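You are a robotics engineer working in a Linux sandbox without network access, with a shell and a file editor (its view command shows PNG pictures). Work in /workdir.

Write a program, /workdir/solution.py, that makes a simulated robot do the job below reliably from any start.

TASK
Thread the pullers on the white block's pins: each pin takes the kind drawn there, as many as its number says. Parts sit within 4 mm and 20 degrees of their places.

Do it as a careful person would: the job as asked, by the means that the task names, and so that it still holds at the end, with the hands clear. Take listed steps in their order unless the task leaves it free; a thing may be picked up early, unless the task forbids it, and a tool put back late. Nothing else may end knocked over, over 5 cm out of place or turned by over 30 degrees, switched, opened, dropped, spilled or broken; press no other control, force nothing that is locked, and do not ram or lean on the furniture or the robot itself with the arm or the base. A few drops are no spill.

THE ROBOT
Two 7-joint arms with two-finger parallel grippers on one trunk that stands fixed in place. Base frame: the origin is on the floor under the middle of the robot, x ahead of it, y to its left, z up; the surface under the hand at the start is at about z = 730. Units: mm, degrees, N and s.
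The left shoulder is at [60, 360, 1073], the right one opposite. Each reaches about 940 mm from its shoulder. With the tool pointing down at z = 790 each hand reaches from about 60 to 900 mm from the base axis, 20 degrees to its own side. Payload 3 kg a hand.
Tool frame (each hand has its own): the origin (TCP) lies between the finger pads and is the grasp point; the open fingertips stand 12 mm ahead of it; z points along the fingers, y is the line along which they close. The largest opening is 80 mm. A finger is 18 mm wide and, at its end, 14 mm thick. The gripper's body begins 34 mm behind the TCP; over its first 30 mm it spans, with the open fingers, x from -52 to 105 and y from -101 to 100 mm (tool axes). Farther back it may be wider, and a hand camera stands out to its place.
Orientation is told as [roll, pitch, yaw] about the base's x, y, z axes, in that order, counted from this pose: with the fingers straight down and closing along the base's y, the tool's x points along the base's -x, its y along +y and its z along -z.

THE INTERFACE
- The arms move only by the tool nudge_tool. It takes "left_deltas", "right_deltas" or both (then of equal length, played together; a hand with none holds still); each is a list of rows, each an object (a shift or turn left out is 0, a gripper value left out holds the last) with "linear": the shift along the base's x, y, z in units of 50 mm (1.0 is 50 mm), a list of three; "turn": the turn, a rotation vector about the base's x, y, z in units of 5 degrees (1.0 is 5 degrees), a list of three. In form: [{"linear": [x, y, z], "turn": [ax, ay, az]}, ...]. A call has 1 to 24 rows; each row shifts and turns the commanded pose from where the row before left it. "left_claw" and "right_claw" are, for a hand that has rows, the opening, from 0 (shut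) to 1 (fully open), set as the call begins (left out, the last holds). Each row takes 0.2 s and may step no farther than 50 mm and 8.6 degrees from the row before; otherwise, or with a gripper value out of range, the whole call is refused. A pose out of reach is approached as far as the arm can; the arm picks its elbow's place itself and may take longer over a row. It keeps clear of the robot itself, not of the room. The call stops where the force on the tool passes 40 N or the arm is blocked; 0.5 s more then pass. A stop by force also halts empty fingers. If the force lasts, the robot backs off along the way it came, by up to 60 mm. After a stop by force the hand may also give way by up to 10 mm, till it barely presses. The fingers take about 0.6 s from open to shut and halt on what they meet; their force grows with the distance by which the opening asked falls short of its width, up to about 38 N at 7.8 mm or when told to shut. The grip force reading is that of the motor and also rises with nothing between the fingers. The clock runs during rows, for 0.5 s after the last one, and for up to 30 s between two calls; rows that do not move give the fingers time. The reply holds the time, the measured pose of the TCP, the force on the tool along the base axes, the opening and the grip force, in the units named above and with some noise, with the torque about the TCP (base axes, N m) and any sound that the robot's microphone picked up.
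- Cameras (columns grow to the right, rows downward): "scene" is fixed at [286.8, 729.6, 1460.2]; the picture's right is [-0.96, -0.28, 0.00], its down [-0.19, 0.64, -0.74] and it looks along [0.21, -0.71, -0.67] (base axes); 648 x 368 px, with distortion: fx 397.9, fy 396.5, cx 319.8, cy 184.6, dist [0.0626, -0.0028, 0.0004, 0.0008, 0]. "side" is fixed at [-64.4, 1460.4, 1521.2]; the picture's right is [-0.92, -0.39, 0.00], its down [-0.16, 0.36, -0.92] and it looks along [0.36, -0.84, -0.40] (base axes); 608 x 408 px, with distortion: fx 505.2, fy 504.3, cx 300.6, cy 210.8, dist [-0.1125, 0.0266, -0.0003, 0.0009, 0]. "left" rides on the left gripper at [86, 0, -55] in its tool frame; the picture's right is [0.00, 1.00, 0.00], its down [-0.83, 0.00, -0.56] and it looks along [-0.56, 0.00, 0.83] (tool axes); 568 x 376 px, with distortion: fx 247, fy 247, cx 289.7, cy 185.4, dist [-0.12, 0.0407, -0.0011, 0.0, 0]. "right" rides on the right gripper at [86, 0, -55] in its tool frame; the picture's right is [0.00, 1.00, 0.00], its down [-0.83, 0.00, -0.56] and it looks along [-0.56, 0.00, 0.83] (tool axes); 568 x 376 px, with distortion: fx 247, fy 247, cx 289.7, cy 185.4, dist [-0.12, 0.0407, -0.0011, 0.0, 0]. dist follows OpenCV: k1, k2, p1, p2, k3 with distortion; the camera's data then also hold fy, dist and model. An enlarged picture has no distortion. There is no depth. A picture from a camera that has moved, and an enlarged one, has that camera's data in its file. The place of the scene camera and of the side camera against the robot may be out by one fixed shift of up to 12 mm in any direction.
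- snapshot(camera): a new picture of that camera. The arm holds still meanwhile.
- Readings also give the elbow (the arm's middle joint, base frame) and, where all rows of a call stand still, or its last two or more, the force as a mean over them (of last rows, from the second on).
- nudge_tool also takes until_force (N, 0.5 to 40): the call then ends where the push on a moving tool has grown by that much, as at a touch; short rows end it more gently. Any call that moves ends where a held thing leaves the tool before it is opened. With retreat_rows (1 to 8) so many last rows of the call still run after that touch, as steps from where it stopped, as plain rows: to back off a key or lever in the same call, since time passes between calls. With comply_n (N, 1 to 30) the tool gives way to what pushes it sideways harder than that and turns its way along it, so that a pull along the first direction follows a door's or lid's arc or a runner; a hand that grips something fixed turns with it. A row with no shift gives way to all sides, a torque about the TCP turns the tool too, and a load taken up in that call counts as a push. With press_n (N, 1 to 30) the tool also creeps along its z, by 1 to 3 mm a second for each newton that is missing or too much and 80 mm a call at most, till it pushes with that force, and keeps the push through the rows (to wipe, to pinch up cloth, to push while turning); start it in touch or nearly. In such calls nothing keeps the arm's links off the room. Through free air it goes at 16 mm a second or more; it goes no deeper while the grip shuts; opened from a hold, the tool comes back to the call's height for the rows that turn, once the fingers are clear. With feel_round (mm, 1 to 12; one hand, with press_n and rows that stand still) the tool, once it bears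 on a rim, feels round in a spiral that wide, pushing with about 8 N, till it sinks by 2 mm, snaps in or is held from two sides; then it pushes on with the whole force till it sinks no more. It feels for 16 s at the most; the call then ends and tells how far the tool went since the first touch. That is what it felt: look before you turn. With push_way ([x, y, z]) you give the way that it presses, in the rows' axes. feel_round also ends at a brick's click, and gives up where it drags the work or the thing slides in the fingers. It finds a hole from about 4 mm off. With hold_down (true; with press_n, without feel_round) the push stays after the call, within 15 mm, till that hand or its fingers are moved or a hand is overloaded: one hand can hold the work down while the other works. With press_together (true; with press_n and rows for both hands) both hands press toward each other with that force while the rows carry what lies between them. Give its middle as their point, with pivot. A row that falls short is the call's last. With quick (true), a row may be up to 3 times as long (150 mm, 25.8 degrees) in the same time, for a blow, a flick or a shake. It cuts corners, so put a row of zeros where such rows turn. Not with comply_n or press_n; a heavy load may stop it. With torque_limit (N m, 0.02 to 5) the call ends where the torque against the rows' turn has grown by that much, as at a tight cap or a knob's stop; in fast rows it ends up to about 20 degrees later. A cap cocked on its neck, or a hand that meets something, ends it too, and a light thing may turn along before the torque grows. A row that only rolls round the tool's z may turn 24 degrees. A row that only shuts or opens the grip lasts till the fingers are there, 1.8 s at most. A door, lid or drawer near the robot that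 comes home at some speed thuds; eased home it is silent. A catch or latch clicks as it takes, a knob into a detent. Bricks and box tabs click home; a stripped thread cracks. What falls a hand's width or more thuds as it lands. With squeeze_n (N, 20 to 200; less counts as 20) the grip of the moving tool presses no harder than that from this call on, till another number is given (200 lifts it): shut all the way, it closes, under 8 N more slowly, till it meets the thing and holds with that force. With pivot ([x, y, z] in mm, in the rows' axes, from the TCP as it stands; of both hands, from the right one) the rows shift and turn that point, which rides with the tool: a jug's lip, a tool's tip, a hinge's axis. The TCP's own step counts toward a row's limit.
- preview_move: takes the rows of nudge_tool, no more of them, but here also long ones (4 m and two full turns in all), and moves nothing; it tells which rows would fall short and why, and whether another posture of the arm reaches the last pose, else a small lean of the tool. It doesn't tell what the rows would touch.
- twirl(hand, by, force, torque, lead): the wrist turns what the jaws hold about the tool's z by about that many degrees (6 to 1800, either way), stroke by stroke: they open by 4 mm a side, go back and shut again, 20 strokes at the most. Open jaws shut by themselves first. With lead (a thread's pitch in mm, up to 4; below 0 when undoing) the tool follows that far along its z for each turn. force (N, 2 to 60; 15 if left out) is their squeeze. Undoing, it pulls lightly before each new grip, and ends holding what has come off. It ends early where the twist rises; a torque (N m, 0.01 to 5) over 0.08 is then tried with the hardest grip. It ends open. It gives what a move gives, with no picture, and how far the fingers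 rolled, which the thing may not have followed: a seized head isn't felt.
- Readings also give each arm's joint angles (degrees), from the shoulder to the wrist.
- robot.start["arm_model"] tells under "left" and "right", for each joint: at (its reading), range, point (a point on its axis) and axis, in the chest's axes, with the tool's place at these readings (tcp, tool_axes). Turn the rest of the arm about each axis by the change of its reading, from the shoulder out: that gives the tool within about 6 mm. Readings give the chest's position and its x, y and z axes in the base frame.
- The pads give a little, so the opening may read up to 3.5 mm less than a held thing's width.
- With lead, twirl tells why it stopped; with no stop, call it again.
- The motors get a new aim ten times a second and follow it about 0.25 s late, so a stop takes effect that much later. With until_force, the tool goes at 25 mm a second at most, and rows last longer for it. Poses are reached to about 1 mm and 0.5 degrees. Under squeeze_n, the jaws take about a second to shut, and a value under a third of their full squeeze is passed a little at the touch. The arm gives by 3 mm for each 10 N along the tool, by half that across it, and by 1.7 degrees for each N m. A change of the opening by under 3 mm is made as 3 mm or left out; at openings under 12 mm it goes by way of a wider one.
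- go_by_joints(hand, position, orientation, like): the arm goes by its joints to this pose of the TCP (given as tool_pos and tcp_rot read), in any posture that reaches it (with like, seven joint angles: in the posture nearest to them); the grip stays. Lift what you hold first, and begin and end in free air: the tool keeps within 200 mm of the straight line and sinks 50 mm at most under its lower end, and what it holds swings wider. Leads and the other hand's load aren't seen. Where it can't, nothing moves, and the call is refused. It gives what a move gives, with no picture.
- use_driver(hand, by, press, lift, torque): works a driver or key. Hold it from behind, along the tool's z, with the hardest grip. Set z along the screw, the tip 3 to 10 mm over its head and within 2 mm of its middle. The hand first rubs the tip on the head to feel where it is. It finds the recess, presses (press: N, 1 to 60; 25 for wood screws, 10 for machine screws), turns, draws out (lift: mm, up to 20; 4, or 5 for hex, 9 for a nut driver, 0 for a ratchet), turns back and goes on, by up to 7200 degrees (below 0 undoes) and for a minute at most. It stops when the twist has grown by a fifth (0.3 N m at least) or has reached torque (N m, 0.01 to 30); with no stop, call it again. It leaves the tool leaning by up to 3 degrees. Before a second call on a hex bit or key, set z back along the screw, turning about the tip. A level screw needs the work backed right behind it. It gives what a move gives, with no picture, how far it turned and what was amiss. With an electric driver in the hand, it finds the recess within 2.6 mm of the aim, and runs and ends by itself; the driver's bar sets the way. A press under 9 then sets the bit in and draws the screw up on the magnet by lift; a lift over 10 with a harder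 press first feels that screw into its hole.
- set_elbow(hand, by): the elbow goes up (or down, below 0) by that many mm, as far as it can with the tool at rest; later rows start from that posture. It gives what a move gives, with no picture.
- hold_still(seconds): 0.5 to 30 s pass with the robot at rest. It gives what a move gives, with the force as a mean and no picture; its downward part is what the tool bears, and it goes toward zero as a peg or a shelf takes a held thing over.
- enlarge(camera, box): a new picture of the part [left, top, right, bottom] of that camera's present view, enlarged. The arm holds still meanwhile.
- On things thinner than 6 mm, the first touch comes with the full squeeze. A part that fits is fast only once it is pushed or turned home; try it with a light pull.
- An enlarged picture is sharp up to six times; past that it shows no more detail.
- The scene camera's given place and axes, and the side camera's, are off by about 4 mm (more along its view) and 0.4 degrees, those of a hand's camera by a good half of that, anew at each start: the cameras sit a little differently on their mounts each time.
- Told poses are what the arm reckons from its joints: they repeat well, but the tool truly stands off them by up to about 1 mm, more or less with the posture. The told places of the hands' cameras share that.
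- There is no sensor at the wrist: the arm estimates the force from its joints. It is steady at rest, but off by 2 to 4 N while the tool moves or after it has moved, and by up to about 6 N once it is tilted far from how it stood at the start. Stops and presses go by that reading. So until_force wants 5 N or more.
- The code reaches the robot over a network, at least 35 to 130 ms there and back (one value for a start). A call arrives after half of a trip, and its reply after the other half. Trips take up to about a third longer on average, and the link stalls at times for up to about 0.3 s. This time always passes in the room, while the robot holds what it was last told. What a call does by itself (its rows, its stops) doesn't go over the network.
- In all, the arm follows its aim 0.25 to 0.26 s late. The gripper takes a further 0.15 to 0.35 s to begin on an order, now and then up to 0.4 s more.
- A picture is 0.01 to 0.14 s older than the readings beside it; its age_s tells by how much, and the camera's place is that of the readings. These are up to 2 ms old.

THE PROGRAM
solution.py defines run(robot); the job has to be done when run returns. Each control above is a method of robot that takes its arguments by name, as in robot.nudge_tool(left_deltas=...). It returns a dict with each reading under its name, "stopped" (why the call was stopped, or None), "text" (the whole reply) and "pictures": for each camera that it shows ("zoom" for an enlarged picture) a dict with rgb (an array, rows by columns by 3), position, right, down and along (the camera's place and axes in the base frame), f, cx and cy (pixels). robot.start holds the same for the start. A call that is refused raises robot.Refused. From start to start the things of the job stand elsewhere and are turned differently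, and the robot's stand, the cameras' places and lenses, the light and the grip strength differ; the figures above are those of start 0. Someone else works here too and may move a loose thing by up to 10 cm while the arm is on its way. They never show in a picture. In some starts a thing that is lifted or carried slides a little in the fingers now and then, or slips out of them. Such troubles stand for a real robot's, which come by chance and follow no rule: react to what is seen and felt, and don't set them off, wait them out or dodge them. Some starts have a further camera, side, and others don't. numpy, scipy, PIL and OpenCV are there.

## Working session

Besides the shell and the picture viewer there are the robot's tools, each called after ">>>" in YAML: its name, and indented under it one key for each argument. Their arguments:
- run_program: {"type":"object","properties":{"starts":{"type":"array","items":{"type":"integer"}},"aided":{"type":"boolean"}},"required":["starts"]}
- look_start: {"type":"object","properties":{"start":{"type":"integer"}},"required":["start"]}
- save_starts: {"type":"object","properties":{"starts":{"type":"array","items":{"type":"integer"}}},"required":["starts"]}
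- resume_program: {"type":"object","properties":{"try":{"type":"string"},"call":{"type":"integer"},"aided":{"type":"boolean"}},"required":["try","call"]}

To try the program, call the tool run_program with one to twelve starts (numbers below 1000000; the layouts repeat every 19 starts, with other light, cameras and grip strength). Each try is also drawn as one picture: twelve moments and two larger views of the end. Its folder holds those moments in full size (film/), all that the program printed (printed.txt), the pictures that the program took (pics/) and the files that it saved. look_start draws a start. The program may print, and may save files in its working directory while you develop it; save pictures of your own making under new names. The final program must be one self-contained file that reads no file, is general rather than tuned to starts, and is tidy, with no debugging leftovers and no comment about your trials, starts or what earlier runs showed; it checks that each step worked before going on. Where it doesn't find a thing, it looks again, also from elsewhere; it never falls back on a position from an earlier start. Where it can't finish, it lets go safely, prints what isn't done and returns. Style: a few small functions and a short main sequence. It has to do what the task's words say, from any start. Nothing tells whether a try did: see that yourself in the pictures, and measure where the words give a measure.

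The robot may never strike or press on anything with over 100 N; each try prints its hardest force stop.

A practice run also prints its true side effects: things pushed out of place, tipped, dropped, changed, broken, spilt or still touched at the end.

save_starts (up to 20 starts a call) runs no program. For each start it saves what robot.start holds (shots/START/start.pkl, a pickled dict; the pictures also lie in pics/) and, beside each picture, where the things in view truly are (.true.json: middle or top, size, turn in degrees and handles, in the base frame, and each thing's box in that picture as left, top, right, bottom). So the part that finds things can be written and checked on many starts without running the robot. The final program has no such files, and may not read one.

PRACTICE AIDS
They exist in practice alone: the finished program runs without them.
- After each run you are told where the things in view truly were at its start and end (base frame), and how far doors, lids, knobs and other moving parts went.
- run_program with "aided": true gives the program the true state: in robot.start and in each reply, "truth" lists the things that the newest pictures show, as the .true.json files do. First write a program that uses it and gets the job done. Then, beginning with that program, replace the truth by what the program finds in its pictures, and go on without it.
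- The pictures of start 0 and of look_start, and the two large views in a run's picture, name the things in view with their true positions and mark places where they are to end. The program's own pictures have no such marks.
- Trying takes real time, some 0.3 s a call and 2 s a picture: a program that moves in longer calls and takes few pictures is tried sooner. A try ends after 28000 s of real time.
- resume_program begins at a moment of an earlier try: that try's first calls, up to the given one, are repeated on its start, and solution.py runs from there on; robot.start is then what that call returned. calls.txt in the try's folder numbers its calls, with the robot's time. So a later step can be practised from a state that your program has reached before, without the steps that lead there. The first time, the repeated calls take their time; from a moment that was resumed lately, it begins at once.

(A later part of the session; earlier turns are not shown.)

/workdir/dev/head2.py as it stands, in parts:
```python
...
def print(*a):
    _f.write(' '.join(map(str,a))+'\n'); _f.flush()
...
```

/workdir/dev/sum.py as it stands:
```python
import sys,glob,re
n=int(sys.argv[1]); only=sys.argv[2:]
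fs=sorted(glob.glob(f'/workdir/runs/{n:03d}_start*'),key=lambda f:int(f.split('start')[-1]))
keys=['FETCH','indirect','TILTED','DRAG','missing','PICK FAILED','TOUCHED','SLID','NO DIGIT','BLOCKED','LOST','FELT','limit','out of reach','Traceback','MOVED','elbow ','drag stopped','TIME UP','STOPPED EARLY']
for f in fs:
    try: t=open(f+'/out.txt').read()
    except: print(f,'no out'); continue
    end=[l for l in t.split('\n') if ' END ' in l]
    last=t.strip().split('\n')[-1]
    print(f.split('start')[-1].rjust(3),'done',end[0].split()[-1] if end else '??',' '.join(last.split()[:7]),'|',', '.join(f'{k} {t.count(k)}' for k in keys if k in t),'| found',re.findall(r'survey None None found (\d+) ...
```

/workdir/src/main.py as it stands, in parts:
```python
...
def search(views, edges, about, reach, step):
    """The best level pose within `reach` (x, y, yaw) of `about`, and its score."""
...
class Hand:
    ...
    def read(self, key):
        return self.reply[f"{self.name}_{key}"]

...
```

>>> run_program:
  starts: [126,122,121,128,130,131,132,133,134,135,136,137]
  aided: true

```text
start 126: the program ran to its end; ended at 1295 s after 843 calls; force stops 0; side effects: none; picture: runs/019_start126/film.png
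truly, at the start (base frame, mm): ribbed bag puller middle [770.0, -22.0, 741.0], turned -63.0 degrees; ribbed bag puller middle [580.0, 298.0, 745.0], turned -70.0 degrees; ribbed bag puller middle [535.0, -242.0, 745.0], turned -146.0 degrees; ribbed bag puller middle [581.0, 176.0, 745.0], turned 158.0 degrees; ribbed bag puller middle [635.0, -424.0, 745.0], turned 19.0 degrees; ribbed bag puller middle [804.0, -266.0, 732.0], turned 93.0 degrees; ribbed bag puller middle [842.0, 227.0, 732.0], turned -106.0 degrees; ribbed bag puller middle [658.0, -333.0, 745.0], turned 169.0 degrees; teardrop bag puller middle [430.0, 50.0, 739.0], turned -176.0 degrees; teardrop bag puller middle [506.0, -83.0, 741.0], turned -112.0 degrees; teardrop bag puller middle [730.0, -360.0, 745.0], turned 23.0 degrees; teardrop bag puller middle [503.0, 185.0, 745.0], turned -34.0 degrees; teardrop bag puller middle [611.0, 350.0, 745.0], turned -174.0 degrees; teardrop bag puller middle [467.0, 110.0, 741.0], turned 153.0 degrees; long bag puller middle [727.0, -279.0, 745.0], turned 82.0 degrees; long bag puller middle [532.0, -371.0, 745.0], turned 84.0 degrees
truly, at the end (base frame, mm): ribbed bag puller middle [582.0, -23.0, 791.0], turned -89.0 degrees; ribbed bag puller middle [581.0, 69.0, 796.0], turned -93.0 degrees; ribbed bag puller middle [582.0, -23.0, 786.0], turned -89.0 degrees; ribbed bag puller middle [582.0, 69.0, 786.0], turned -90.0 degrees; ribbed bag puller middle [583.0, -115.0, 786.0], turned -87.0 degrees; ribbed bag puller middle [583.0, -114.0, 796.0], turned -90.0 degrees; ribbed bag puller middle [582.0, 69.0, 791.0], turned -90.0 degrees; ribbed bag puller middle [583.0, -114.0, 791.0], turned -90.0 degrees; teardrop bag puller middle [640.0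, -23.0, 786.0], turned -89.0 degrees; teardrop bag puller middle [641.0, -115.0, 791.0], turned -89.0 degrees; teardrop bag puller middle [640.0, -113.0, 796.0], turned -90.0 degrees; teardrop bag puller middle [640.0, 69.0, 791.0], turned -90.0 degrees; teardrop bag puller middle [640.0, 69.0, 786.0], turned -90.0 degrees; teardrop bag puller middle [640.0, -114.0, 786.0], turned -89.0 degrees; long bag puller middle [699.0, -29.0, 786.0], turned -90.0 degrees; long bag puller middle [699.0, -121.0, 786.0], turned -90.0 degrees

start 122: the program ran to its end; ended at 1410 s after 915 calls; force stops 0; side effects: none; picture: runs/019_start122/film.png
truly, at the start (base frame, mm): ribbed bag puller middle [753.0, 19.0, 732.0], turned 83.0 degrees; ribbed bag puller middle [457.0, 32.0, 741.0], turned -178.0 degrees; ribbed bag puller middle [493.0, -467.0, 737.0], turned 77.0 degrees; ribbed bag puller middle [427.0, 172.0, 745.0], turned 164.0 degrees; ribbed bag puller middle [685.0, -424.0, 745.0], turned 9.0 degrees; ribbed bag puller middle [741.0, -313.0, 732.0], turned -109.0 degrees; ribbed bag puller middle [690.0, 294.0, 745.0], turned -172.0 degrees; ribbed bag puller middle [638.0, -377.0, 745.0], turned 0.0 degrees; teardrop bag puller middle [534.0, 229.0, 745.0], turned -55.0 degrees; teardrop bag puller middle [541.0, -420.0, 745.0], turned 174.0 degrees; teardrop bag puller middle [726.0, -164.0, 738.0], turned -96.0 degrees; teardrop bag puller middle [548.0, 326.0, 745.0], turned -137.0 degrees; teardrop bag puller middle [428.0, 122.0, 741.0], turned 74.0 degrees; teardrop bag puller middle [398.0, 36.0, 741.0], turned -94.0 degrees; long bag puller middle [677.0, -279.0, 745.0], turned 82.0 degrees; long bag puller middle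 [482.0, -371.0, 745.0], turned 84.0 degrees
truly, at the end (base frame, mm): ribbed bag puller middle [531.0, 69.0, 796.0], turned -90.0 degrees; ribbed bag puller middle [532.0, 69.0, 786.0], turned -90.0 degrees; ribbed bag puller middle [532.0, -115.0, 796.0], turned -90.0 degrees; ribbed bag puller middle [531.0, 69.0, 791.0], turned -90.0 degrees; ribbed bag puller middle [532.0, -115.0, 791.0], turned -90.0 degrees; ribbed bag puller middle [533.0, -23.0, 786.0], turned -89.0 degrees; ribbed bag puller middle [532.0, -23.0, 791.0], turned -91.0 degrees; ribbed bag puller middle [532.0, -116.0, 786.0], turned -88.0 degrees; teardrop bag puller middle [590.0, 69.0, 791.0], turned -90.0 degrees; teardrop bag puller middle [591.0, -113.0, 796.0], turned -87.0 degrees; teardrop bag puller middle [590.0, -114.0, 791.0], turned -90.0 degrees; teardrop bag puller middle [591.0, 69.0, 786.0], turned -89.0 degrees; teardrop bag puller middle [590.0, -22.0, 786.0], turned -90.0 degrees; teardrop bag puller middle [590.0, -115.0, 786.0], turned -91.0 degrees; long bag puller middle [648.0, -29.0, 786.0], turned -90.0 degrees; long bag puller middle [648.0, -122.0, 786.0], turned -90.0 degrees

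start 121: the program ran to its end; ended at 1214 s after 820 calls; force stops 0; side effects: none; picture: runs/019_start121/film.png
truly, at the start (base frame, mm): ribbed bag puller middle [629.0, 117.0, 745.0], turned -142.0 degrees; ribbed bag puller middle [433.0, -20.0, 741.0], turned -84.0 degrees; ribbed bag puller middle [652.0, -564.0, 738.0], turned -65.0 degrees; ribbed bag puller middle [484.0, 277.0, 745.0], turned -167.0 degrees; ribbed bag puller middle [451.0, -286.0, 741.0], turned -97.0 degrees; ribbed bag puller middle [607.0, -504.0, 745.0], turned 55.0 degrees; ribbed bag puller middle [671.0, 183.0, 745.0], turned 135.0 degrees; ribbed bag puller middle [628.0, -379.0, 745.0], turned -87.0 degrees; teardrop bag puller middle [467.0, -152.0, 741.0], turned -101.0 degrees; teardrop bag puller middle [422.0, -89.0, 741.0], turned 47.0 degrees; teardrop bag puller middle [754.0, -420.0, 732.0], turned -88.0 degrees; teardrop bag puller middle [570.0, 78.0, 745.0], turned 15.0 degrees; teardrop bag puller middle [586.0, 315.0, 737.0], turned -62.0 degrees; teardrop bag puller middle [402.0, -175.0, 741.0], turned -135.0 degrees; long bag puller middle [677.0, -379.0, 745.0], turned 82.0 degrees; long bag puller middle [482.0, -471.0, 745.0], turned 84.0 degrees
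truly, at the end (base frame, mm): ribbed bag puller middle [533.0, -32.0, 786.0], turned -89.0 degrees; ribbed bag puller middle [533.0, -32.0, 791.0], turned -91.0 degrees; ribbed bag puller middle [532.0, -214.0, 791.0], turned -90.0 degrees; ribbed bag puller middle [532.0, -124.0, 791.0], turned -90.0 degrees; ribbed bag puller middle [533.0, -123.0, 786.0], turned -90.0 degrees; ribbed bag puller middle [532.0, -215.0, 786.0], turned -89.0 degrees; ribbed bag puller middle [533.0, -32.0, 796.0], turned -90.0 degrees; ribbed bag puller middle [532.0, -215.0, 796.0], turned -90.0 degrees; teardrop bag puller middle [590.0, -214.0, 796.0], turned -90.0 degrees; teardrop bag puller middle [590.0, -215.0, 786.0], turned -91.0 degrees; teardrop bag puller middle [590.0, -123.0, 786.0], turned -90.0 degrees; teardrop bag puller middle [591.0, -31.0, 791.0], turned -89.0 degrees; teardrop bag puller middle [591.0, -29.0, 786.0], turned -91.0 degrees; teardrop bag puller middle [590.0, -215.0, 791.0], turned -90.0 degrees; long bag puller middle [648.0, -131.0, 786.0], turned -90.0 degrees; long bag puller middle [647.0, -222.0, 786.0], turned -90.0 degrees

start 128: the program ran to its end; ended at 1185 s after 797 calls; force stops 0; side effects: none; picture: runs/019_start128/film.png
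truly, at the start (base frame, mm): ribbed bag puller middle [658.0, 132.0, 745.0], turned -90.0 degrees; ribbed bag puller middle [630.0, 266.0, 745.0], turned -161.0 degrees; ribbed bag puller middle [591.0, -523.0, 745.0], turned -157.0 degrees; ribbed bag puller middle [581.0, 309.0, 732.0], turned -178.0 degrees; ribbed bag puller middle [492.0, -284.0, 741.0], turned 178.0 degrees; ribbed bag puller middle [782.0, -500.0, 732.0], turned -90.0 degrees; ribbed bag puller middle [680.0, 72.0, 745.0], turned 170.0 degrees; ribbed bag puller middle [673.0, -337.0, 745.0], turned 108.0 degrees; teardrop bag puller middle [485.0, 154.0, 745.0], turned -73.0 degrees; teardrop bag puller middle [471.0, -372.0, 745.0], turned -175.0 degrees; teardrop bag puller middle [787.0, -414.0, 732.0], turned 101.0 degrees; teardrop bag puller middle [494.0, -92.0, 741.0], turned -166.0 degrees; teardrop bag puller middle [528.0, 101.0, 745.0], turned 88.0 degrees; teardrop bag puller middle [608.0, 116.0, 745.0], turned 130.0 degrees; long bag puller middle [727.0, -379.0, 745.0], turned 82.0 degrees; long bag puller middle [532.0, -471.0, 745.0], turned 84.0 degrees
truly, at the end (base frame, mm): ribbed bag puller middle [583.0, -31.0, 786.0], turned -89.0 degrees; ribbed bag puller middle [582.0, -30.0, 796.0], turned -89.0 degrees; ribbed bag puller middle [581.0, -215.0, 786.0], turned -90.0 degrees; ribbed bag puller middle [583.0, -123.0, 791.0], turned -90.0 degrees; ribbed bag puller middle [583.0, -122.0, 786.0], turned -90.0 degrees; ribbed bag puller middle [581.0, -214.0, 791.0], turned -89.0 degrees; ribbed bag puller middle [582.0, -31.0, 791.0], turned -90.0 degrees; ribbed bag puller middle [581.0, -215.0, 796.0], turned -89.0 degrees; teardrop bag puller middle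 [640.0, -31.0, 786.0], turned -91.0 degrees; teardrop bag puller middle [640.0, -214.0, 796.0], turned -90.0 degrees; teardrop bag puller middle [640.0, -123.0, 786.0], turned -89.0 degrees; teardrop bag puller middle [640.0, -214.0, 791.0], turned -90.0 degrees; teardrop bag puller middle [640.0, -31.0, 791.0], turned -92.0 degrees; teardrop bag puller middle [640.0, -214.0, 786.0], turned -90.0 degrees; long bag puller middle [698.0, -130.0, 786.0], turned -90.0 degrees; long bag puller middle [698.0, -222.0, 786.0], turned -90.0 degrees

start 130: the program ran to its end; ended at 1142 s after 729 calls; force stops 0; side effects: none; picture: runs/019_start130/film.png
truly, at the start (base frame, mm): ribbed bag puller middle [758.0, 159.0, 732.0], turned 9.0 degrees; ribbed bag puller middle [401.0, 41.0, 741.0], turned -158.0 degrees; ribbed bag puller middle [606.0, -463.0, 745.0], turned -118.0 degrees; ribbed bag puller middle [562.0, 164.0, 745.0], turned -154.0 degrees; ribbed bag puller middle [415.0, -93.0, 741.0], turned 129.0 degrees; ribbed bag puller middle [704.0, -412.0, 745.0], turned 86.0 degrees; ribbed bag puller middle [682.0, 227.0, 745.0], turned -77.0 degrees; ribbed bag puller middle [628.0, -329.0, 745.0], turned -87.0 degrees; teardrop bag puller middle [438.0, -164.0, 741.0], turned -88.0 degrees; teardrop bag puller middle [423.0, -335.0, 745.0], turned 107.0 degrees; teardrop bag puller middle [653.0, -398.0, 745.0], turned 109.0 degrees; teardrop bag puller middle [476.0, 207.0, 745.0], turned 111.0 degrees; teardrop bag puller middle [709.0, 365.0, 737.0], turned -121.0 degrees; teardrop bag puller middle [467.0, 131.0, 745.0], turned 74.0 degrees; long bag puller middle [677.0, -329.0, 745.0], turned 82.0 degrees; long bag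 puller middle [482.0, -421.0, 745.0], turned 84.0 degrees
truly, at the end (base frame, mm): ribbed bag puller middle [531.0, 19.0, 791.0], turned -92.0 degrees; ribbed bag puller middle [532.0, 19.0, 786.0], turned -90.0 degrees; ribbed bag puller middle [532.0, -165.0, 786.0], turned -90.0 degrees; ribbed bag puller middle [531.0, 19.0, 796.0], turned -92.0 degrees; ribbed bag puller middle [533.0, -73.0, 786.0], turned -90.0 degrees; ribbed bag puller middle [532.0, -164.0, 791.0], turned -90.0 degrees; ribbed bag puller middle [530.0, -73.0, 791.0], turned -95.0 degrees; ribbed bag puller middle [533.0, -165.0, 796.0], turned -90.0 degrees; teardrop bag puller middle [591.0, -165.0, 791.0], turned -89.0 degrees; teardrop bag puller middle [591.0, -163.0, 786.0], turned -90.0 degrees; teardrop bag puller middle [591.0, -163.0, 796.0], turned -88.0 degrees; teardrop bag puller middle [590.0, 19.0, 791.0], turned -91.0 degrees; teardrop bag puller middle [590.0, 19.0, 786.0], turned -91.0 degrees; teardrop bag puller middle [592.0, -73.0, 786.0], turned -85.0 degrees; long bag puller middle [649.0, -79.0, 786.0], turned -90.0 degrees; long bag puller middle [649.0, -170.0, 786.0], turned -89.0 degrees

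start 131: the program ran to its end; ended at 1359 s after 928 calls; force stops 4, the hardest at 40 N; side effects: none; picture: runs/019_start131/film.png
truly, at the start (base frame, mm): ribbed bag puller middle [688.0, 284.0, 745.0], turned -71.0 degrees; ribbed bag puller middle [483.0, 466.0, 732.0], turned -150.0 degrees; ribbed bag puller middle [461.0, -23.0, 741.0], turned 113.0 degrees; ribbed bag puller middle [672.0, 457.0, 737.0], turned -180.0 degrees; ribbed bag puller middle [536.0, -414.0, 738.0], turned -72.0 degrees; ribbed bag puller middle [695.0, -359.0, 745.0], turned 89.0 degrees; ribbed bag puller middle [814.0, 264.0, 732.0], turned 109.0 degrees; ribbed bag puller middle [735.0, -122.0, 732.0], turned 106.0 degrees; teardrop bag puller middle [452.0, 182.0, 741.0], turned -87.0 degrees; teardrop bag puller middle [376.0, 26.0, 732.0], turned 85.0 degrees; teardrop bag puller middle [624.0, -211.0, 745.0], turned -53.0 degrees; teardrop bag puller middle [562.0, 414.0, 745.0], turned 80.0 degrees; teardrop bag puller middle [412.0, 125.0, 741.0], turned -2.0 degrees; teardrop bag puller middle [547.0, 227.0, 745.0], turned -160.0 degrees; long bag puller middle [677.0, -229.0, 745.0], turned 82.0 degrees; long bag puller middle [482.0, -321.0, 745.0], turned 84.0 degrees
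truly, at the end (base frame, mm): ribbed bag puller middle [533.0, 119.0, 791.0], turned -90.0 degrees; ribbed bag puller middle [532.0, 27.0, 791.0], turned -90.0 degrees; ribbed bag puller middle [533.0, 28.0, 786.0], turned -90.0 degrees; ribbed bag puller middle [534.0, 119.0, 796.0], turned -90.0 degrees; ribbed bag puller middle [532.0, -64.0, 791.0], turned -90.0 degrees; ribbed bag puller middle [532.0, -64.0, 786.0], turned -90.0 degrees; ribbed bag puller middle [533.0, 120.0, 786.0], turned -91.0 degrees; ribbed bag puller middle [532.0, -64.0, 796.0], turned -90.0 degrees; teardrop bag puller middle [591.0, 26.0, 786.0], turned -88.0 degrees; teardrop bag puller middle [591.0, -65.0, 791.0], turned -91.0 degrees; teardrop bag puller middle [591.0, -64.0, 796.0], turned -91.0 degrees; teardrop bag puller middle [591.0, 119.0, 786.0], turned -89.0 degrees; teardrop bag puller middle [590.0, -66.0, 786.0], turned -93.0 degrees; teardrop bag puller middle [592.0, 119.0, 791.0], turned -90.0 degrees; long bag puller middle [649.0, 21.0, 791.0], turned -90.0 degrees; long bag puller middle [649.0, -71.0, 786.0], turned -90.0 degrees

start 132: the program ran to its end; ended at 1138 s after 767 calls; force stops 2, the hardest at 40 N; side effects: none; picture: runs/019_start132/film.png
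truly, at the start (base frame, mm): ribbed bag puller middle [760.0, 370.0, 732.0], turned 160.0 degrees; ribbed bag puller middle [499.0, 374.0, 745.0], turned -38.0 degrees; ribbed bag puller middle [481.0, -222.0, 745.0], turned 153.0 degrees; ribbed bag puller middle [470.0, 306.0, 745.0], turned 24.0 degrees; ribbed bag puller middle [755.0, -331.0, 732.0], turned -115.0 degrees; ribbed bag puller middle [652.0, 291.0, 745.0], turned -141.0 degrees; ribbed bag puller middle [679.0, -319.0, 745.0], turned 104.0 degrees; teardrop bag puller middle [516.0, 276.0, 745.0], turned 89.0 degrees; teardrop bag puller middle [451.0, -125.0, 741.0], turned -178.0 degrees; teardrop bag puller middle [745.0, -256.0, 732.0], turned -1.0 degrees; teardrop bag puller middle [463.0, 100.0, 741.0], turned 77.0 degrees; teardrop bag puller middle [427.0, 157.0, 741.0], turned 82.0 degrees; teardrop bag puller middle [410.0, 51.0, 741.0], turned -117.0 degrees; long bag puller middle [677.0, -229.0, 745.0], turned 82.0 degrees; long bag puller middle [482.0, -321.0, 745.0], turned 84.0 degrees; long bag puller middle [433.0, 371.0, 745.0], turned 90.0 degrees
truly, at the end (base frame, mm): ribbed bag puller middle [532.0, 119.0, 796.0], turned -89.0 degrees; ribbed bag puller middle [531.0, 26.0, 791.0], turned -90.0 degrees; ribbed bag puller middle [532.0, 28.0, 786.0], turned -90.0 degrees; ribbed bag puller middle [531.0, 120.0, 791.0], turned -90.0 degrees; ribbed bag puller middle [533.0, -64.0, 786.0], turned -88.0 degrees; ribbed bag puller middle [532.0, -64.0, 796.0], turned -90.0 degrees; ribbed bag puller middle [532.0, 119.0, 786.0], turned -90.0 degrees; ribbed bag puller middle [533.0, -65.0, 791.0], turned -85.0 degrees; teardrop bag puller middle [590.0, 120.0,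 786.0], turned -92.0 degrees; teardrop bag puller middle [590.0, -64.0, 791.0], turned -90.0 degrees; teardrop bag puller middle [591.0, -64.0, 796.0], turned -89.0 degrees; teardrop bag puller middle [591.0, 27.0, 786.0], turned -88.0 degrees; teardrop bag puller middle [590.0, 120.0, 791.0], turned -90.0 degrees; teardrop bag puller middle [590.0, -65.0, 786.0], turned -90.0 degrees; long bag puller middle [647.0, 22.0, 786.0], turned -90.0 degrees; long bag puller middle [648.0, -70.0, 786.0], turned -90.0 degrees

start 133: the program ran to its end; ended at 1208 s after 815 calls; force stops 0; side effects: none; picture: runs/019_start133/film.png
truly, at the start (base frame, mm): ribbed bag puller middle [796.0, 181.0, 732.0], turned 72.0 degrees; ribbed bag puller middle [587.0, 251.0, 745.0], turned -58.0 degrees; ribbed bag puller middle [742.0, -475.0, 745.0], turned -176.0 degrees; ribbed bag puller middle [473.0, 362.0, 732.0], turned 2.0 degrees; ribbed bag puller middle [425.0, -321.0, 732.0], turned -80.0 degrees; ribbed bag puller middle [767.0, -110.0, 741.0], turned 85.0 degrees; ribbed bag puller middle [749.0, 150.0, 745.0], turned -66.0 degrees; ribbed bag puller middle [681.0, -400.0, 745.0], turned -88.0 degrees; teardrop bag puller middle [498.0, -20.0, 741.0], turned -149.0 degrees; teardrop bag puller middle [505.0, -337.0, 745.0], turned -125.0 degrees; teardrop bag puller middle [673.0, -458.0, 745.0], turned -77.0 degrees; teardrop bag puller middle [715.0, 365.0, 738.0], turned 73.0 degrees; teardrop bag puller middle [488.0, 44.0, 741.0], turned -161.0 degrees; teardrop bag puller middle [629.0, 300.0, 745.0], turned -6.0 degrees; long bag puller middle [727.0, -329.0, 745.0], turned 82.0 degrees; long bag puller middle [532.0, -421.0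, 745.0], turned 84.0 degrees
truly, at the end (base frame, mm): ribbed bag puller middle [582.0, 19.0, 791.0], turned -90.0 degrees; ribbed bag puller middle [582.0, -74.0, 786.0], turned -89.0 degrees; ribbed bag puller middle [583.0, -165.0, 786.0], turned -91.0 degrees; ribbed bag puller middle [582.0, -74.0, 791.0], turned -89.0 degrees; ribbed bag puller middle [583.0, -165.0, 796.0], turned -91.0 degrees; ribbed bag puller middle [582.0, 19.0, 786.0], turned -90.0 degrees; ribbed bag puller middle [582.0, 19.0, 796.0], turned -90.0 degrees; ribbed bag puller middle [583.0, -165.0, 791.0], turned -91.0 degrees; teardrop bag puller middle [639.0, -165.0, 786.0], turned -98.0 degrees; teardrop bag puller middle [641.0, -164.0, 791.0], turned -91.0 degrees; teardrop bag puller middle [641.0, -164.0, 796.0], turned -90.0 degrees; teardrop bag puller middle [640.0, 19.0, 791.0], turned -91.0 degrees; teardrop bag puller middle [640.0, -73.0, 786.0], turned -91.0 degrees; teardrop bag puller middle [640.0, 20.0, 786.0], turned -91.0 degrees; long bag puller middle [698.0, -81.0, 786.0], turned -90.0 degrees; long bag puller middle [698.0, -172.0, 786.0], turned -91.0 degrees

start 134: the program ran to its end; ended at 1315 s after 878 calls; force stops 0; side effects: none; picture: runs/019_start134/film.png
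truly, at the start (base frame, mm): ribbed bag puller middle [811.0, 184.0, 732.0], turned 56.0 degrees; ribbed bag puller middle [385.0, -58.0, 741.0], turned -44.0 degrees; ribbed bag puller middle [537.0, -497.0, 745.0], turned 91.0 degrees; ribbed bag puller middle [455.0, 130.0, 745.0], turned 128.0 degrees; ribbed bag puller middle [432.0, -362.0, 745.0], turned 144.0 degrees; ribbed bag puller middle [664.0, -294.0, 741.0], turned 175.0 degrees; ribbed bag puller middle [737.0, 179.0, 732.0], turned -162.0 degrees; ribbed bag puller middle [663.0, -200.0, 741.0], turned 110.0 degrees; teardrop bag puller middle [374.0, 78.0, 745.0], turned 4.0 degrees; teardrop bag puller middle [367.0, -514.0, 745.0], turned 161.0 degrees; teardrop bag puller middle [708.0, -376.0, 732.0], turned 150.0 degrees; teardrop bag puller middle [527.0, 167.0, 745.0], turned 131.0 degrees; teardrop bag puller middle [455.0, 312.0, 732.0], turned 1.0 degrees; teardrop bag puller middle [396.0, -177.0, 741.0], turned -110.0 degrees; long bag puller middle [627.0, -379.0, 745.0], turned 82.0 degrees; long bag puller middle [432.0, -471.0, 745.0], turned 84.0 degrees
truly, at the end (base frame, mm): ribbed bag puller middle [483.0, -31.0, 791.0], turned -90.0 degrees; ribbed bag puller middle [483.0, -122.0, 791.0], turned -90.0 degrees; ribbed bag puller middle [481.0, -214.0, 786.0], turned -90.0 degrees; ribbed bag puller middle [485.0, -31.0, 786.0], turned -83.0 degrees; ribbed bag puller middle [481.0, -214.0, 791.0], turned -90.0 degrees; ribbed bag puller middle [482.0, -214.0, 796.0], turned -90.0 degrees; ribbed bag puller middle [483.0, -31.0, 796.0], turned -89.0 degrees; ribbed bag puller middle [483.0, -122.0, 786.0], turned -90.0 degrees; teardrop bag puller middle [540.0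, -31.0, 791.0], turned -90.0 degrees; teardrop bag puller middle [540.0, -122.0, 786.0], turned -88.0 degrees; teardrop bag puller middle [540.0, -214.0, 796.0], turned -91.0 degrees; teardrop bag puller middle [540.0, -214.0, 786.0], turned -91.0 degrees; teardrop bag puller middle [539.0, -31.0, 786.0], turned -90.0 degrees; teardrop bag puller middle [540.0, -214.0, 791.0], turned -91.0 degrees; long bag puller middle [599.0, -129.0, 786.0], turned -88.0 degrees; long bag puller middle [599.0, -221.0, 786.0], turned -90.0 degrees

start 135: the program ran to its end; ended at 1232 s after 811 calls; force stops 1, the hardest at 40 N; side effects: none; picture: runs/019_start135/film.png
truly, at the start (base frame, mm): ribbed bag puller middle [873.0, 244.0, 732.0], turned 147.0 degrees; ribbed bag puller middle [450.0, 8.0, 741.0], turned -72.0 degrees; ribbed bag puller middle [465.0, -413.0, 745.0], turned -33.0 degrees; ribbed bag puller middle [540.0, 364.0, 745.0], turned -138.0 degrees; ribbed bag puller middle [596.0, -402.0, 745.0], turned 93.0 degrees; ribbed bag puller middle [741.0, -385.0, 745.0], turned 169.0 degrees; ribbed bag puller middle [782.0, 122.0, 739.0], turned 18.0 degrees; ribbed bag puller middle [685.0, -316.0, 745.0], turned 91.0 degrees; teardrop bag puller middle [426.0, -89.0, 736.0], turned -77.0 degrees; teardrop bag puller middle [462.0, -143.0, 741.0], turned 11.0 degrees; teardrop bag puller middle [678.0, -371.0, 745.0], turned -97.0 degrees; teardrop bag puller middle [535.0, 217.0, 745.0], turned 95.0 degrees; teardrop bag puller middle [649.0, 416.0, 737.0], turned -70.0 degrees; teardrop bag puller middle [494.0, 74.0, 741.0], turned -32.0 degrees; long bag puller middle [727.0, -279.0, 745.0], turned 82.0 degrees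; long bag puller middle [532.0, -371.0, 745.0], turned 84.0 degrees
truly, at the end (base frame, mm): ribbed bag puller middle [582.0, 68.0, 796.0], turned -92.0 degrees; ribbed bag puller middle [582.0, 68.0, 786.0], turned -90.0 degrees; ribbed bag puller middle [582.0, -116.0, 791.0], turned -90.0 degrees; ribbed bag puller middle [583.0, -24.0, 791.0], turned -89.0 degrees; ribbed bag puller middle [583.0, -116.0, 786.0], turned -89.0 degrees; ribbed bag puller middle [582.0, -23.0, 786.0], turned -89.0 degrees; ribbed bag puller middle [583.0, 68.0, 791.0], turned -90.0 degrees; ribbed bag puller middle [581.0, -116.0, 796.0], turned -90.0 degrees; teardrop bag puller middle [640.0, -115.0, 791.0], turned -90.0 degrees; teardrop bag puller middle [641.0, -115.0, 786.0], turned -91.0 degrees; teardrop bag puller middle [639.0, -114.0, 796.0], turned -91.0 degrees; teardrop bag puller middle [641.0, 69.0, 791.0], turned -90.0 degrees; teardrop bag puller middle [641.0, 69.0, 786.0], turned -91.0 degrees; teardrop bag puller middle [640.0, -23.0, 786.0], turned -90.0 degrees; long bag puller middle [698.0, -31.0, 791.0], turned -91.0 degrees; long bag puller middle [698.0, -123.0, 786.0], turned -91.0 degrees

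start 136: the program ran to its end; ended at 1420 s after 903 calls; force stops 1, the hardest at 40 N; side effects: none; picture: runs/019_start136/film.png
truly, at the start (base frame, mm): ribbed bag puller middle [790.0, 239.0, 732.0], turned -102.0 degrees; ribbed bag puller middle [518.0, 219.0, 745.0], turned -173.0 degrees; ribbed bag puller middle [486.0, -301.0, 745.0], turned -151.0 degrees; ribbed bag puller middle [529.0, 294.0, 745.0], turned -9.0 degrees; ribbed bag puller middle [487.0, -390.0, 745.0], turned -177.0 degrees; ribbed bag puller middle [727.0, -421.0, 745.0], turned 90.0 degrees; ribbed bag puller middle [785.0, 152.0, 738.0], turned 48.0 degrees; ribbed bag puller middle [781.0, -150.0, 738.0], turned -72.0 degrees; teardrop bag puller middle [528.0, 173.0, 745.0], turned 102.0 degrees; teardrop bag puller middle [510.0, -138.0, 741.0], turned 125.0 degrees; teardrop bag puller middle [686.0, -392.0, 745.0], turned -130.0 degrees; teardrop bag puller middle [585.0, 141.0, 745.0], turned -117.0 degrees; teardrop bag puller middle [473.0, 4.0, 741.0], turned 81.0 degrees; teardrop bag puller middle [466.0, 148.0, 745.0], turned 21.0 degrees; long bag puller middle [727.0, -329.0, 745.0], turned 82.0 degrees; long bag puller middle [532.0, -421.0, 745.0], turned 84.0 degrees
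truly, at the end (base frame, mm): ribbed bag puller middle [582.0, 20.0, 796.0], turned -94.0 degrees; ribbed bag puller middle [583.0, 20.0, 791.0], turned -89.0 degrees; ribbed bag puller middle [581.0, -164.0, 796.0], turned -91.0 degrees; ribbed bag puller middle [582.0, -72.0, 786.0], turned -90.0 degrees; ribbed bag puller middle [581.0, -165.0, 791.0], turned -90.0 degrees; ribbed bag puller middle [582.0, -165.0, 786.0], turned -89.0 degrees; ribbed bag puller middle [583.0, 19.0, 786.0], turned -90.0 degrees; ribbed bag puller middle [582.0, -72.0, 791.0], turned -89.0 degrees; teardrop bag puller middle [640.0, 19.0, 786.0], turned -90.0 degrees; teardrop bag puller middle [640.0, -165.0, 791.0], turned -89.0 degrees; teardrop bag puller middle [640.0, -165.0, 796.0], turned -89.0 degrees; teardrop bag puller middle [640.0, 19.0, 791.0], turned -90.0 degrees; teardrop bag puller middle [641.0, -165.0, 786.0], turned -92.0 degrees; teardrop bag puller middle [639.0, -73.0, 786.0], turned -92.0 degrees; long bag puller middle [698.0, -79.0, 791.0], turned -91.0 degrees; long bag puller middle [699.0, -172.0, 786.0], turned -90.0 degrees

start 137: the program ran to its end; ended at 1238 s after 794 calls; force stops 0; side effects: none; picture: runs/019_start137/film.png
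truly, at the start (base frame, mm): ribbed bag puller middle [860.0, 333.0, 732.0], turned 74.0 degrees; ribbed bag puller middle [428.0, 108.0, 738.0], turned -41.0 degrees; ribbed bag puller middle [630.0, -271.0, 745.0], turned -98.0 degrees; ribbed bag puller middle [521.0, 419.0, 745.0], turned 59.0 degrees; ribbed bag puller middle [575.0, -294.0, 745.0], turned -43.0 degrees; ribbed bag puller middle [788.0, -234.0, 737.0], turned -49.0 degrees; ribbed bag puller middle [729.0, 405.0, 745.0], turned 145.0 degrees; ribbed bag puller middle [796.0, -303.0, 732.0], turned 15.0 degrees; teardrop bag puller middle [648.0, 307.0, 745.0], turned -177.0 degrees; teardrop bag puller middle [485.0, -79.0, 741.0], turned -15.0 degrees; teardrop bag puller middle [698.0, -307.0, 745.0], turned -148.0 degrees; teardrop bag puller middle [424.0, 175.0, 737.0], turned -47.0 degrees; teardrop bag puller middle [502.0, 115.0, 741.0], turned 142.0 degrees; teardrop bag puller middle [579.0, 325.0, 745.0], turned -73.0 degrees; long bag puller middle [727.0, -179.0, 745.0], turned 82.0 degrees; long bag puller middle [532.0, -271.0, 745.0], turned 84.0 degrees
truly, at the end (base frame, mm): ribbed bag puller middle [582.0, 169.0, 786.0], turned -94.0 degrees; ribbed bag puller middle [583.0, 169.0, 791.0], turned -90.0 degrees; ribbed bag puller middle [582.0, -14.0, 791.0], turned -90.0 degrees; ribbed bag puller middle [582.0, 78.0, 791.0], turned -89.0 degrees; ribbed bag puller middle [582.0, -14.0, 786.0], turned -90.0 degrees; ribbed bag puller middle [583.0, 78.0, 786.0], turned -89.0 degrees; ribbed bag puller middle [583.0, 170.0, 796.0], turned -90.0 degrees; ribbed bag puller middle [583.0, -14.0, 796.0], turned -90.0 degrees; teardrop bag puller middle [642.0, 171.0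, 791.0], turned -79.0 degrees; teardrop bag puller middle [641.0, -14.0, 791.0], turned -90.0 degrees; teardrop bag puller middle [641.0, -15.0, 796.0], turned -89.0 degrees; teardrop bag puller middle [641.0, 78.0, 786.0], turned -90.0 degrees; teardrop bag puller middle [640.0, -15.0, 786.0], turned -91.0 degrees; teardrop bag puller middle [640.0, 169.0, 786.0], turned -90.0 degrees; long bag puller middle [699.0, 72.0, 786.0], turned -91.0 degrees; long bag puller middle [698.0, -21.0, 786.0], turned -90.0 degrees
```

```bash
cd /workdir; python3 dev/sum.py 19 | sed 's/out of reach [0-9]*, elbow  [0-9]*//'; for s in 126 122 121 128 130 131 132 133 134 135 136 137; do echo "== $s"; cat runs/019_start$s/printed.txt | head -8; done
```

```text
121 done 20 820 1213.7 cpu 54.24 elbows -463.00 412.10 | FETCH 32, indirect 11, TILTED 3, missing 1,  | found ['21']
122 done 20 915 1410.1 cpu 64.37 elbows -470.10 403.80 | FETCH 37, indirect 13, TILTED 5, DRAG 3, missing 1, PICK FAILED 2, LOST 1,  | found ['20']
126 done 20 843 1295.1 cpu 53.93 elbows -428.20 402.90 | FETCH 31, indirect 10, TILTED 2, SLID 1,  | found ['20']
128 done 20 797 1185.2 cpu 52.22 elbows -475.10 440.90 | FETCH 30, indirect 9, DRAG 1,  | found ['20']
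130 done 20 729 1141.5 cpu 54.84 elbows -449.10 406.00 | FETCH 28, indirect 6, TILTED 2, DRAG 1, missing 1,  | found ['22']
131 done 20 928 1358.7 cpu 65.15 elbows -417.90 533.00 | FETCH 39, indirect 14, TILTED 3, DRAG 2, missing 2, PICK FAILED 1, SLID 1, limit 7, , drag stopped 3 | found ['21']
132 done 20 767 1137.9 cpu 53.98 elbows -402.20 435.00 | FETCH 29, indirect 7, TILTED 1, missing 2, PICK FAILED 1, FELT 1, limit 2,  | found ['22']
133 done 20 815 1208.3 cpu 52.89 elbows -453.10 410.00 | FETCH 31, indirect 9, TILTED 2, DRAG 2,  | found ['20']
134 done 20 878 1315.2 cpu 62.64 elbows -522.70 413.10 | FETCH 34, indirect 11, TILTED 2, DRAG 3, TOUCHED 1,  | found ['20']
135 done 20 811 1231.5 cpu 55.96 elbows -441.90 393.10 | FETCH 31, indirect 9, TILTED 3, DRAG 2, limit 1,  | found ['20']
136 done 20 903 1420.4 cpu 78.69 elbows -448.90 405.20 | FETCH 39, indirect 9, TILTED 4, DRAG 9, missing 3, TOUCHED 1, limit 2, , drag stopped 1 | found ['20']
137 done 20 794 1238.1 cpu 53.96 elbows -407.00 491.90 | FETCH 30, indirect 8, TILTED 3, DRAG 2,  | found ['20']
== 126
== 122
== 121
== 128
== 130
== 131
== 132
== 133
== 134
== 135
== 136
== 137
```

```bash
cd /workdir; F='grep -v "elbow\|   found\|pin "'; echo 132; grep -v "elbow\|   found\|pin " runs/019_start132/out.txt | grep -n -B14 -A6 "FELT" | cut -c1-220; echo; echo 122;  grep -v "elbow\|   found\|pin " runs/019_start122/out.txt | grep -B12 -A5 "LOST" | cut -c1-220; echo 131; grep -B2 -A1 "limit" runs/019_start131/out.txt | cut -c1-260
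```

```text
132
3-  42   62.4 calibrated left 5 [-0.5 2.5 4.2] [-2.8 0.2 1.8] 0.30 0.19 [587.8 25.8 0.1]
4-  44   64.8   #1 pins None [589.8 25.4 0.0 0.0 0.0 0.0]
5-  94  137.9 board [555.5 25.3 0.0 -0.1 0.0 0.0] [-34.3 -0.1 0.0 -0.1 0.0 0.0]
6-  94  137.9   #2 survey None None found 22
7-  94  137.9 FETCH ribbed [535.1 25.5 795.5] try 1 left
8-  98  157.9   #3 above ribbed [531.5 21.4 784.0 82.5 0.0 0.0] score 0.19 ground 26.00
9- 100  160.0   #4 inspect ribbed [531.8 14.3 786.2 88.3 23.9 -2.6] score 0.26 floor 784.00 flat 0.20 off 1.93 chose TILTED
10- 100  160.0    grasp left [532.0 23.5 796.0 269.3 0.0 0.0] 15.00 23.00 38.05 indirect
11- 105  167.1   #5 hover ribbed [532.8 14.1 786.2 87.9 23.9 -2.6] score 0.24 by [1.0 -0.2 -0.3]
12- 105  167.1    PICK FAILED
13- 105  167.1 FETCH ribbed [532.1 28.1 782.8] try 2 left
14- 109  170.7   #6 missing ribbed [531.8 14.3 786.2 88.3 23.9 -2.6]
15- 114  176.7   #7 follow None [590.1 25.8 0.0 0.0 0.0 0.0] agreeing 9 by [0.2 0.4 -0.0]
16- 116  178.2   #8 around None None found False
17: 124  196.2    FELT ribbed 0 0.40
18- 125  197.0 FETCH ribbed [453.8 -412.4 734.3] try 1 right
19- 129  202.7   #9 above ribbed [440.4 -416.0 730.0 12.9 0.0 0.0] score 0.72 ground 9.00
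20- 131  204.6   #10 inspect ribbed [440.4 -415.7 729.8 12.7 -0.1 0.3] score 0.66 floor 730.00 flat 0.69 off 0.31 chose flat
21- 131  204.6    grasp right [454.6 -414.7 742.0 270.9 0.0 0.0] 42.33 50.33 40.47 indirect
22- 133  208.4   #11 hover ribbed [440.6 -416.1 730.0 12.9 0.0 0.0] score 0.50 by [0.2 -0.1 -0.1]
23- 139  216.8     ! nudge_tool stopped in row 1 (right hand): the force on the tool passed its limit at 40 N (the readings are from after the stop); the commanded pose is now the measured one [453.7, -414.5, 742.5] [0.1

122
 780 1187.4   #130 inspect long [725.4 -95.2 736.0 89.4 2.5 46.6] score 0.51 floor 730.00 flat 0.37 off 1.31 chose TILTED
 780 1187.4    grasp right [726.0 -74.5 750.9 359.4 8.0 0.0] 54.98 62.98 51.06 indirect
 783 1193.7   #131 hover long [725.9 -95.3 736.0 87.8 2.5 46.6] score 0.44 by [0.5 -0.1 -1.6]
 789 1203.2    shut 45.20 54.98 1.00 [0.4 -0.2 2.5 0.1 0.1 -0.1]
 791 1206.9    PICK FAILED
 791 1206.9 FETCH long [728.5 -74.8 736.8] try 2 right
 795 1213.5   #132 above long [729.1 -91.4 730.0 94.2 0.0 0.0] score 0.37 ground 9.00
 799 1217.2   #133 inspect long [726.6 -91.1 735.8 90.7 0.7 43.4] score 0.59 floor 730.00 flat 0.37 off 0.70 chose TILTED
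 799 1217.2    grasp right [727.3 -70.5 750.5 0.7 16.0 0.0] 54.98 62.98 49.07 indirect
 802 1223.5   #134 hover long [727.4 -90.8 735.8 90.7 0.7 43.4] score 0.50 by [0.7 0.3 -0.1]
 806 1231.1    shut 54.00 54.98 22.40 [0.2 0.3 0.5 -0.0 -0.2 -0.2]
 807 1232.0     ! nudge_tool stopped in row 3 (right hand): the held thing left the tool; the commanded pose is now the measured one [728.1, -70.0, 766.0] [-0.2, 15.8, 0.7] [24.4, 68.2, -4.4, 52.7, 10.1, 74.2, 17.5]
 807 1232.0    LOST [728.1 -70.0 766.0 0.7 15.8 -0.2]
 811 1234.7   #135 follow None [588.7 -24.5 0.0 -0.2 0.0 0.0] agreeing 9 by [-0.2 0.3 -0.6]
 814 1239.8   #136 around None None found True
 814 1239.8 FETCH long [730.5 -79.9 734.4] try 3 right
 818 1248.6   #137 above long [728.7 -100.4 730.0 85.9 0.0 0.0] score 0.70 ground 9.00
 822 1252.5   #138 inspect long [728.9 -100.4 730.6 85.9 0.8 -2.1] score 0.76 floor 730.00 flat 0.76 off 0.25 chose flat
131
 707 1026.0    DRAG [418.8 -371.2 760.5 80.0 4.0 0.0] [101.1 13.3 0.0]
 709 1029.4   #116 hover long [404.5 -368.0 743.0 13.4 0.0 0.0] score 0.83 by [-0.0 -0.1 -0.2]
 714 1036.8     ! nudge_tool stopped in row 8 (right hand): the force on the tool passed its limit at 40 N (the readings are from after the stop); the commanded pose is now the measured one [427.5, -369.9, 760.7] [0.0, 3.9, 79.8] [6.0, 18.4, -8.6, 158.0, -15.1
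 714 1036.8    drag stopped [9.3 0.8 -0.1 0.1 -0.1 0.0] stopped in row 8 (right hand): the force on the tool passed its limit at 40 N (the reading
 715 1039.5     ! nudge_tool stopped in row 11 (right hand): the force on the tool passed its limit at 40 N (the readings are from after the stop); the commanded pose is now the measured one [445.8, -367.5, 760.7] [-0.1, 3.9, 79.8] [4.9, 19.5, -6.9, 155.0, -14
 715 1039.5    drag stopped [27.6 3.2 -0.1 0.1 -0.1 -0.1] stopped in row 11 (right hand): the force on the tool passed its limit at 40 N (the readin
 716 1042.2     ! nudge_tool stopped in row 11 (right hand): the force on the tool passed its limit at 40 N (the readings are from after the stop); the commanded pose is now the measured one [463.8, -364.4, 760.8] [0.0, 3.9, 79.8] [4.0, 20.8, -5.4, 151.9, -13.
 716 1042.2    drag stopped [45.6 6.3 0.0 0.1 -0.1 0.0] stopped in row 11 (right hand): the force on the tool passed its limit at 40 N (the readin
 716 1042.2    dragged [-0.6 0.6 0.3 -0.3 0.0 0.0] [45.6 6.3 0.0 0.1 -0.1 0.0] [1.0, 2.0, 1.0]
--
 757 1101.0    over [-0.1 0.4 -0.8 0.4 -0.3 0.1] truth long [-23.3 -0.3 -10.6] yaw -178.9 tilt 1
 758 1106.0    threading [0.6 -0.3 -0.0 0.3 -0.2 0.1] [1.1, 0.4, 4.6] 12.90 
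 759 1106.9     ! nudge_tool stopped in row 1 (right hand): the force on the tool passed its limit at 40 N (the readings are from after the stop); the commanded pose is now the measured one [648.2, -47.8, 796.6] [0.0, -0.2, 88.9] [20.0, 42.7, 8.6, 99.0, -9.1, 
 762 1110.7   #124 seated long [648.8 -50.2 784.0 -91.3 0.0 0.0] score 0.61 off [0.2 0.4 -1.0]
```

```bash
cd /workdir; grep -h "   found" runs/019_start*/out.txt /dev/null | awk '$NF<0.47' | cut -c1-120; echo; grep "   found" runs/019_start*/out.txt | awk '$NF<0.42' | cut -c1-120;  python3 - <<'EOF'
import glob,re
rows=[]
for f in sorted(glob.glob('runs/01[5-9]_start*/out.txt')):
    L=open(f).read().split('\n')
    for i,l in enumerate(L):
        m=re.search(r' inspect (\w+) (\[.*?\]) score ([\d.-]+) floor \S+ flat ([\d.-]+)',l)
        if m and max(float(m[3]),float(m[4]))<0.5: rows.append((max(float(m[3]),float(m[4])),f.split('/')[1],m[1],m[2],[x[12:50] for x in L[i+1:i+6] if 'shut' in x or 'FAILED' in x or 'dragged' in x]))
for r in sorted(rows): print(r)
EOF
```

```text
  92  139.1    found ribbed [324.3 244.3 727.1] [307.7 25.0 42.9] 0.35
  89  140.0    found teardrop [725.7 -162.9 732.7] [261.4 1.1 22.2] 0.41
  90  143.4    found long [326.2 -376.6 726.9] [220.5 14.5 47.6] 0.34
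  90  143.4    found long [317.9 251.7 732.0] [283.2 2.2 30.2] 0.36
  96  141.1    found ribbed [537.8 -411.9 746.6] [294.7 -20.5 -12.5] 0.44
  96  141.1    found long [322.9 -304.2 719.1] [61.2 39.2 -30.0] 0.37
  94  137.9    found ribbed [535.1 25.5 795.5] [80.8 -42.0 0.8] 0.34
  94  137.9    found long [798.6 235.6 740.0] [361.5 5.7 46.5] 0.35
  95  137.1    found ribbed [661.5 -292.7 735.8] [174.9 -10.2 2.6] 0.42
  86  132.4    found ribbed [781.5 -151.3 731.4] [288.0 7.2 0.4] 0.46
  86  132.4    found ribbed [785.7 148.6 729.6] [46.9 15.2 -9.2] 0.43

runs/019_start121/out.txt:  92  139.1    found ribbed [324.3 244.3 727.1] [307.7 25.0 42.9] 0.35
runs/019_start122/out.txt:  89  140.0    found teardrop [725.7 -162.9 732.7] [261.4 1.1 22.2] 0.41
runs/019_start130/out.txt:  90  143.4    found long [326.2 -376.6 726.9] [220.5 14.5 47.6] 0.34
runs/019_start130/out.txt:  90  143.4    found long [317.9 251.7 732.0] [283.2 2.2 30.2] 0.36
runs/019_start131/out.txt:  96  141.1    found long [322.9 -304.2 719.1] [61.2 39.2 -30.0] 0.37
runs/019_start132/out.txt:  94  137.9    found ribbed [535.1 25.5 795.5] [80.8 -42.0 0.8] 0.34
runs/019_start132/out.txt:  94  137.9    found long [798.6 235.6 740.0] [361.5 5.7 46.5] 0.35
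(0.16, '015_start11', 'teardrop', '[857.0 182.1 811.4 212.1 26.7 25.3]', [])
(0.2, '015_start11', 'teardrop', '[844.1 -194.6 805.1 153.5 39.9 -0.3]', [])
(0.21, '015_start11', 'teardrop', '[843.3 -194.4 803.6 149.2 39.2 -15.0]', [])
(0.21, '019_start131', 'teardrop', '[296.1 68.9 758.3 303.5 14.1 24.7]', ['   PICK FAILED'])
(0.22, '015_start11', 'teardrop', '[843.0 -192.7 804.7 151.1 36.2 -31.3]', [])
(0.22, '015_start11', 'teardrop', '[843.1 -194.3 803.2 149.9 39.0 -16.3]', [])
(0.22, '015_start11', 'teardrop', '[843.3 -195.8 807.8 150.4 40.4 -19.4]', ['   PICK FAILED'])
(0.22, '015_start11', 'teardrop', '[844.0 -192.6 807.2 153.7 39.1 -26.6]', [])
(0.22, '015_start11', 'teardrop', '[845.5 -193.7 805.0 148.4 31.8 -20.0]', [])
(0.23, '015_start11', 'ribbed', '[853.9 184.9 798.1 204.3 29.0 18.9]', [])
(0.23, '015_start11', 'ribbed', '[855.0 183.9 806.6 203.7 34.5 28.8]', [])
(0.23, '015_start11', 'teardrop', '[842.5 -197.7 812.2 147.9 43.5 -22.2]', ['   PICK FAILED'])
(0.23, '015_start11', 'teardrop', '[844.1 -195.0 807.4 146.3 36.6 -26.8]', [])
(0.23, '015_start11', 'teardrop', '[844.3 -194.3 807.2 148.1 34.4 -28.4]', [])
(0.24, '015_start11', 'ribbed', '[852.5 184.7 808.7 203.6 41.0 19.5]', [])
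(0.24, '015_start11', 'ribbed', '[853.5 185.8 810.0 205.9 42.6 4.3]', [])
(0.24, '015_start11', 'ribbed', '[854.2 183.8 804.4 202.4 35.1 21.0]', [])
(0.24, '015_start11', 'teardrop', '[843.6 -195.3 807.6 147.3 37.8 -29.0]', ['   PICK FAILED'])
(0.24, '015_start11', 'teardrop', '[844.9 -194.3 806.6 147.6 33.9 -27.6]', [])
(0.26, '019_start132', 'ribbed', '[531.8 14.3 786.2 88.3 23.9 -2.6]', [])
(0.27, '019_start136', 'ribbed', '[890.8 -273.5 849.1 86.7 7.7 -49.2]', [])
(0.31, '019_start136', 'ribbed', '[890.1 -271.7 844.3 98.3 17.0 -44.1]', [])
(0.43, '016_start8', 'long', '[727.9 -96.5 732.4 90.2 -7.6 3.7]', [])
(0.43, '016_start8', 'long', '[728.0 -96.5 734.7 90.3 -2.8 2.6]', ['   PICK FAILED'])
(0.44, '016_start8', 'long', '[727.8 -96.4 734.7 90.3 -2.3 2.6]', ['   PICK FAILED'])
```

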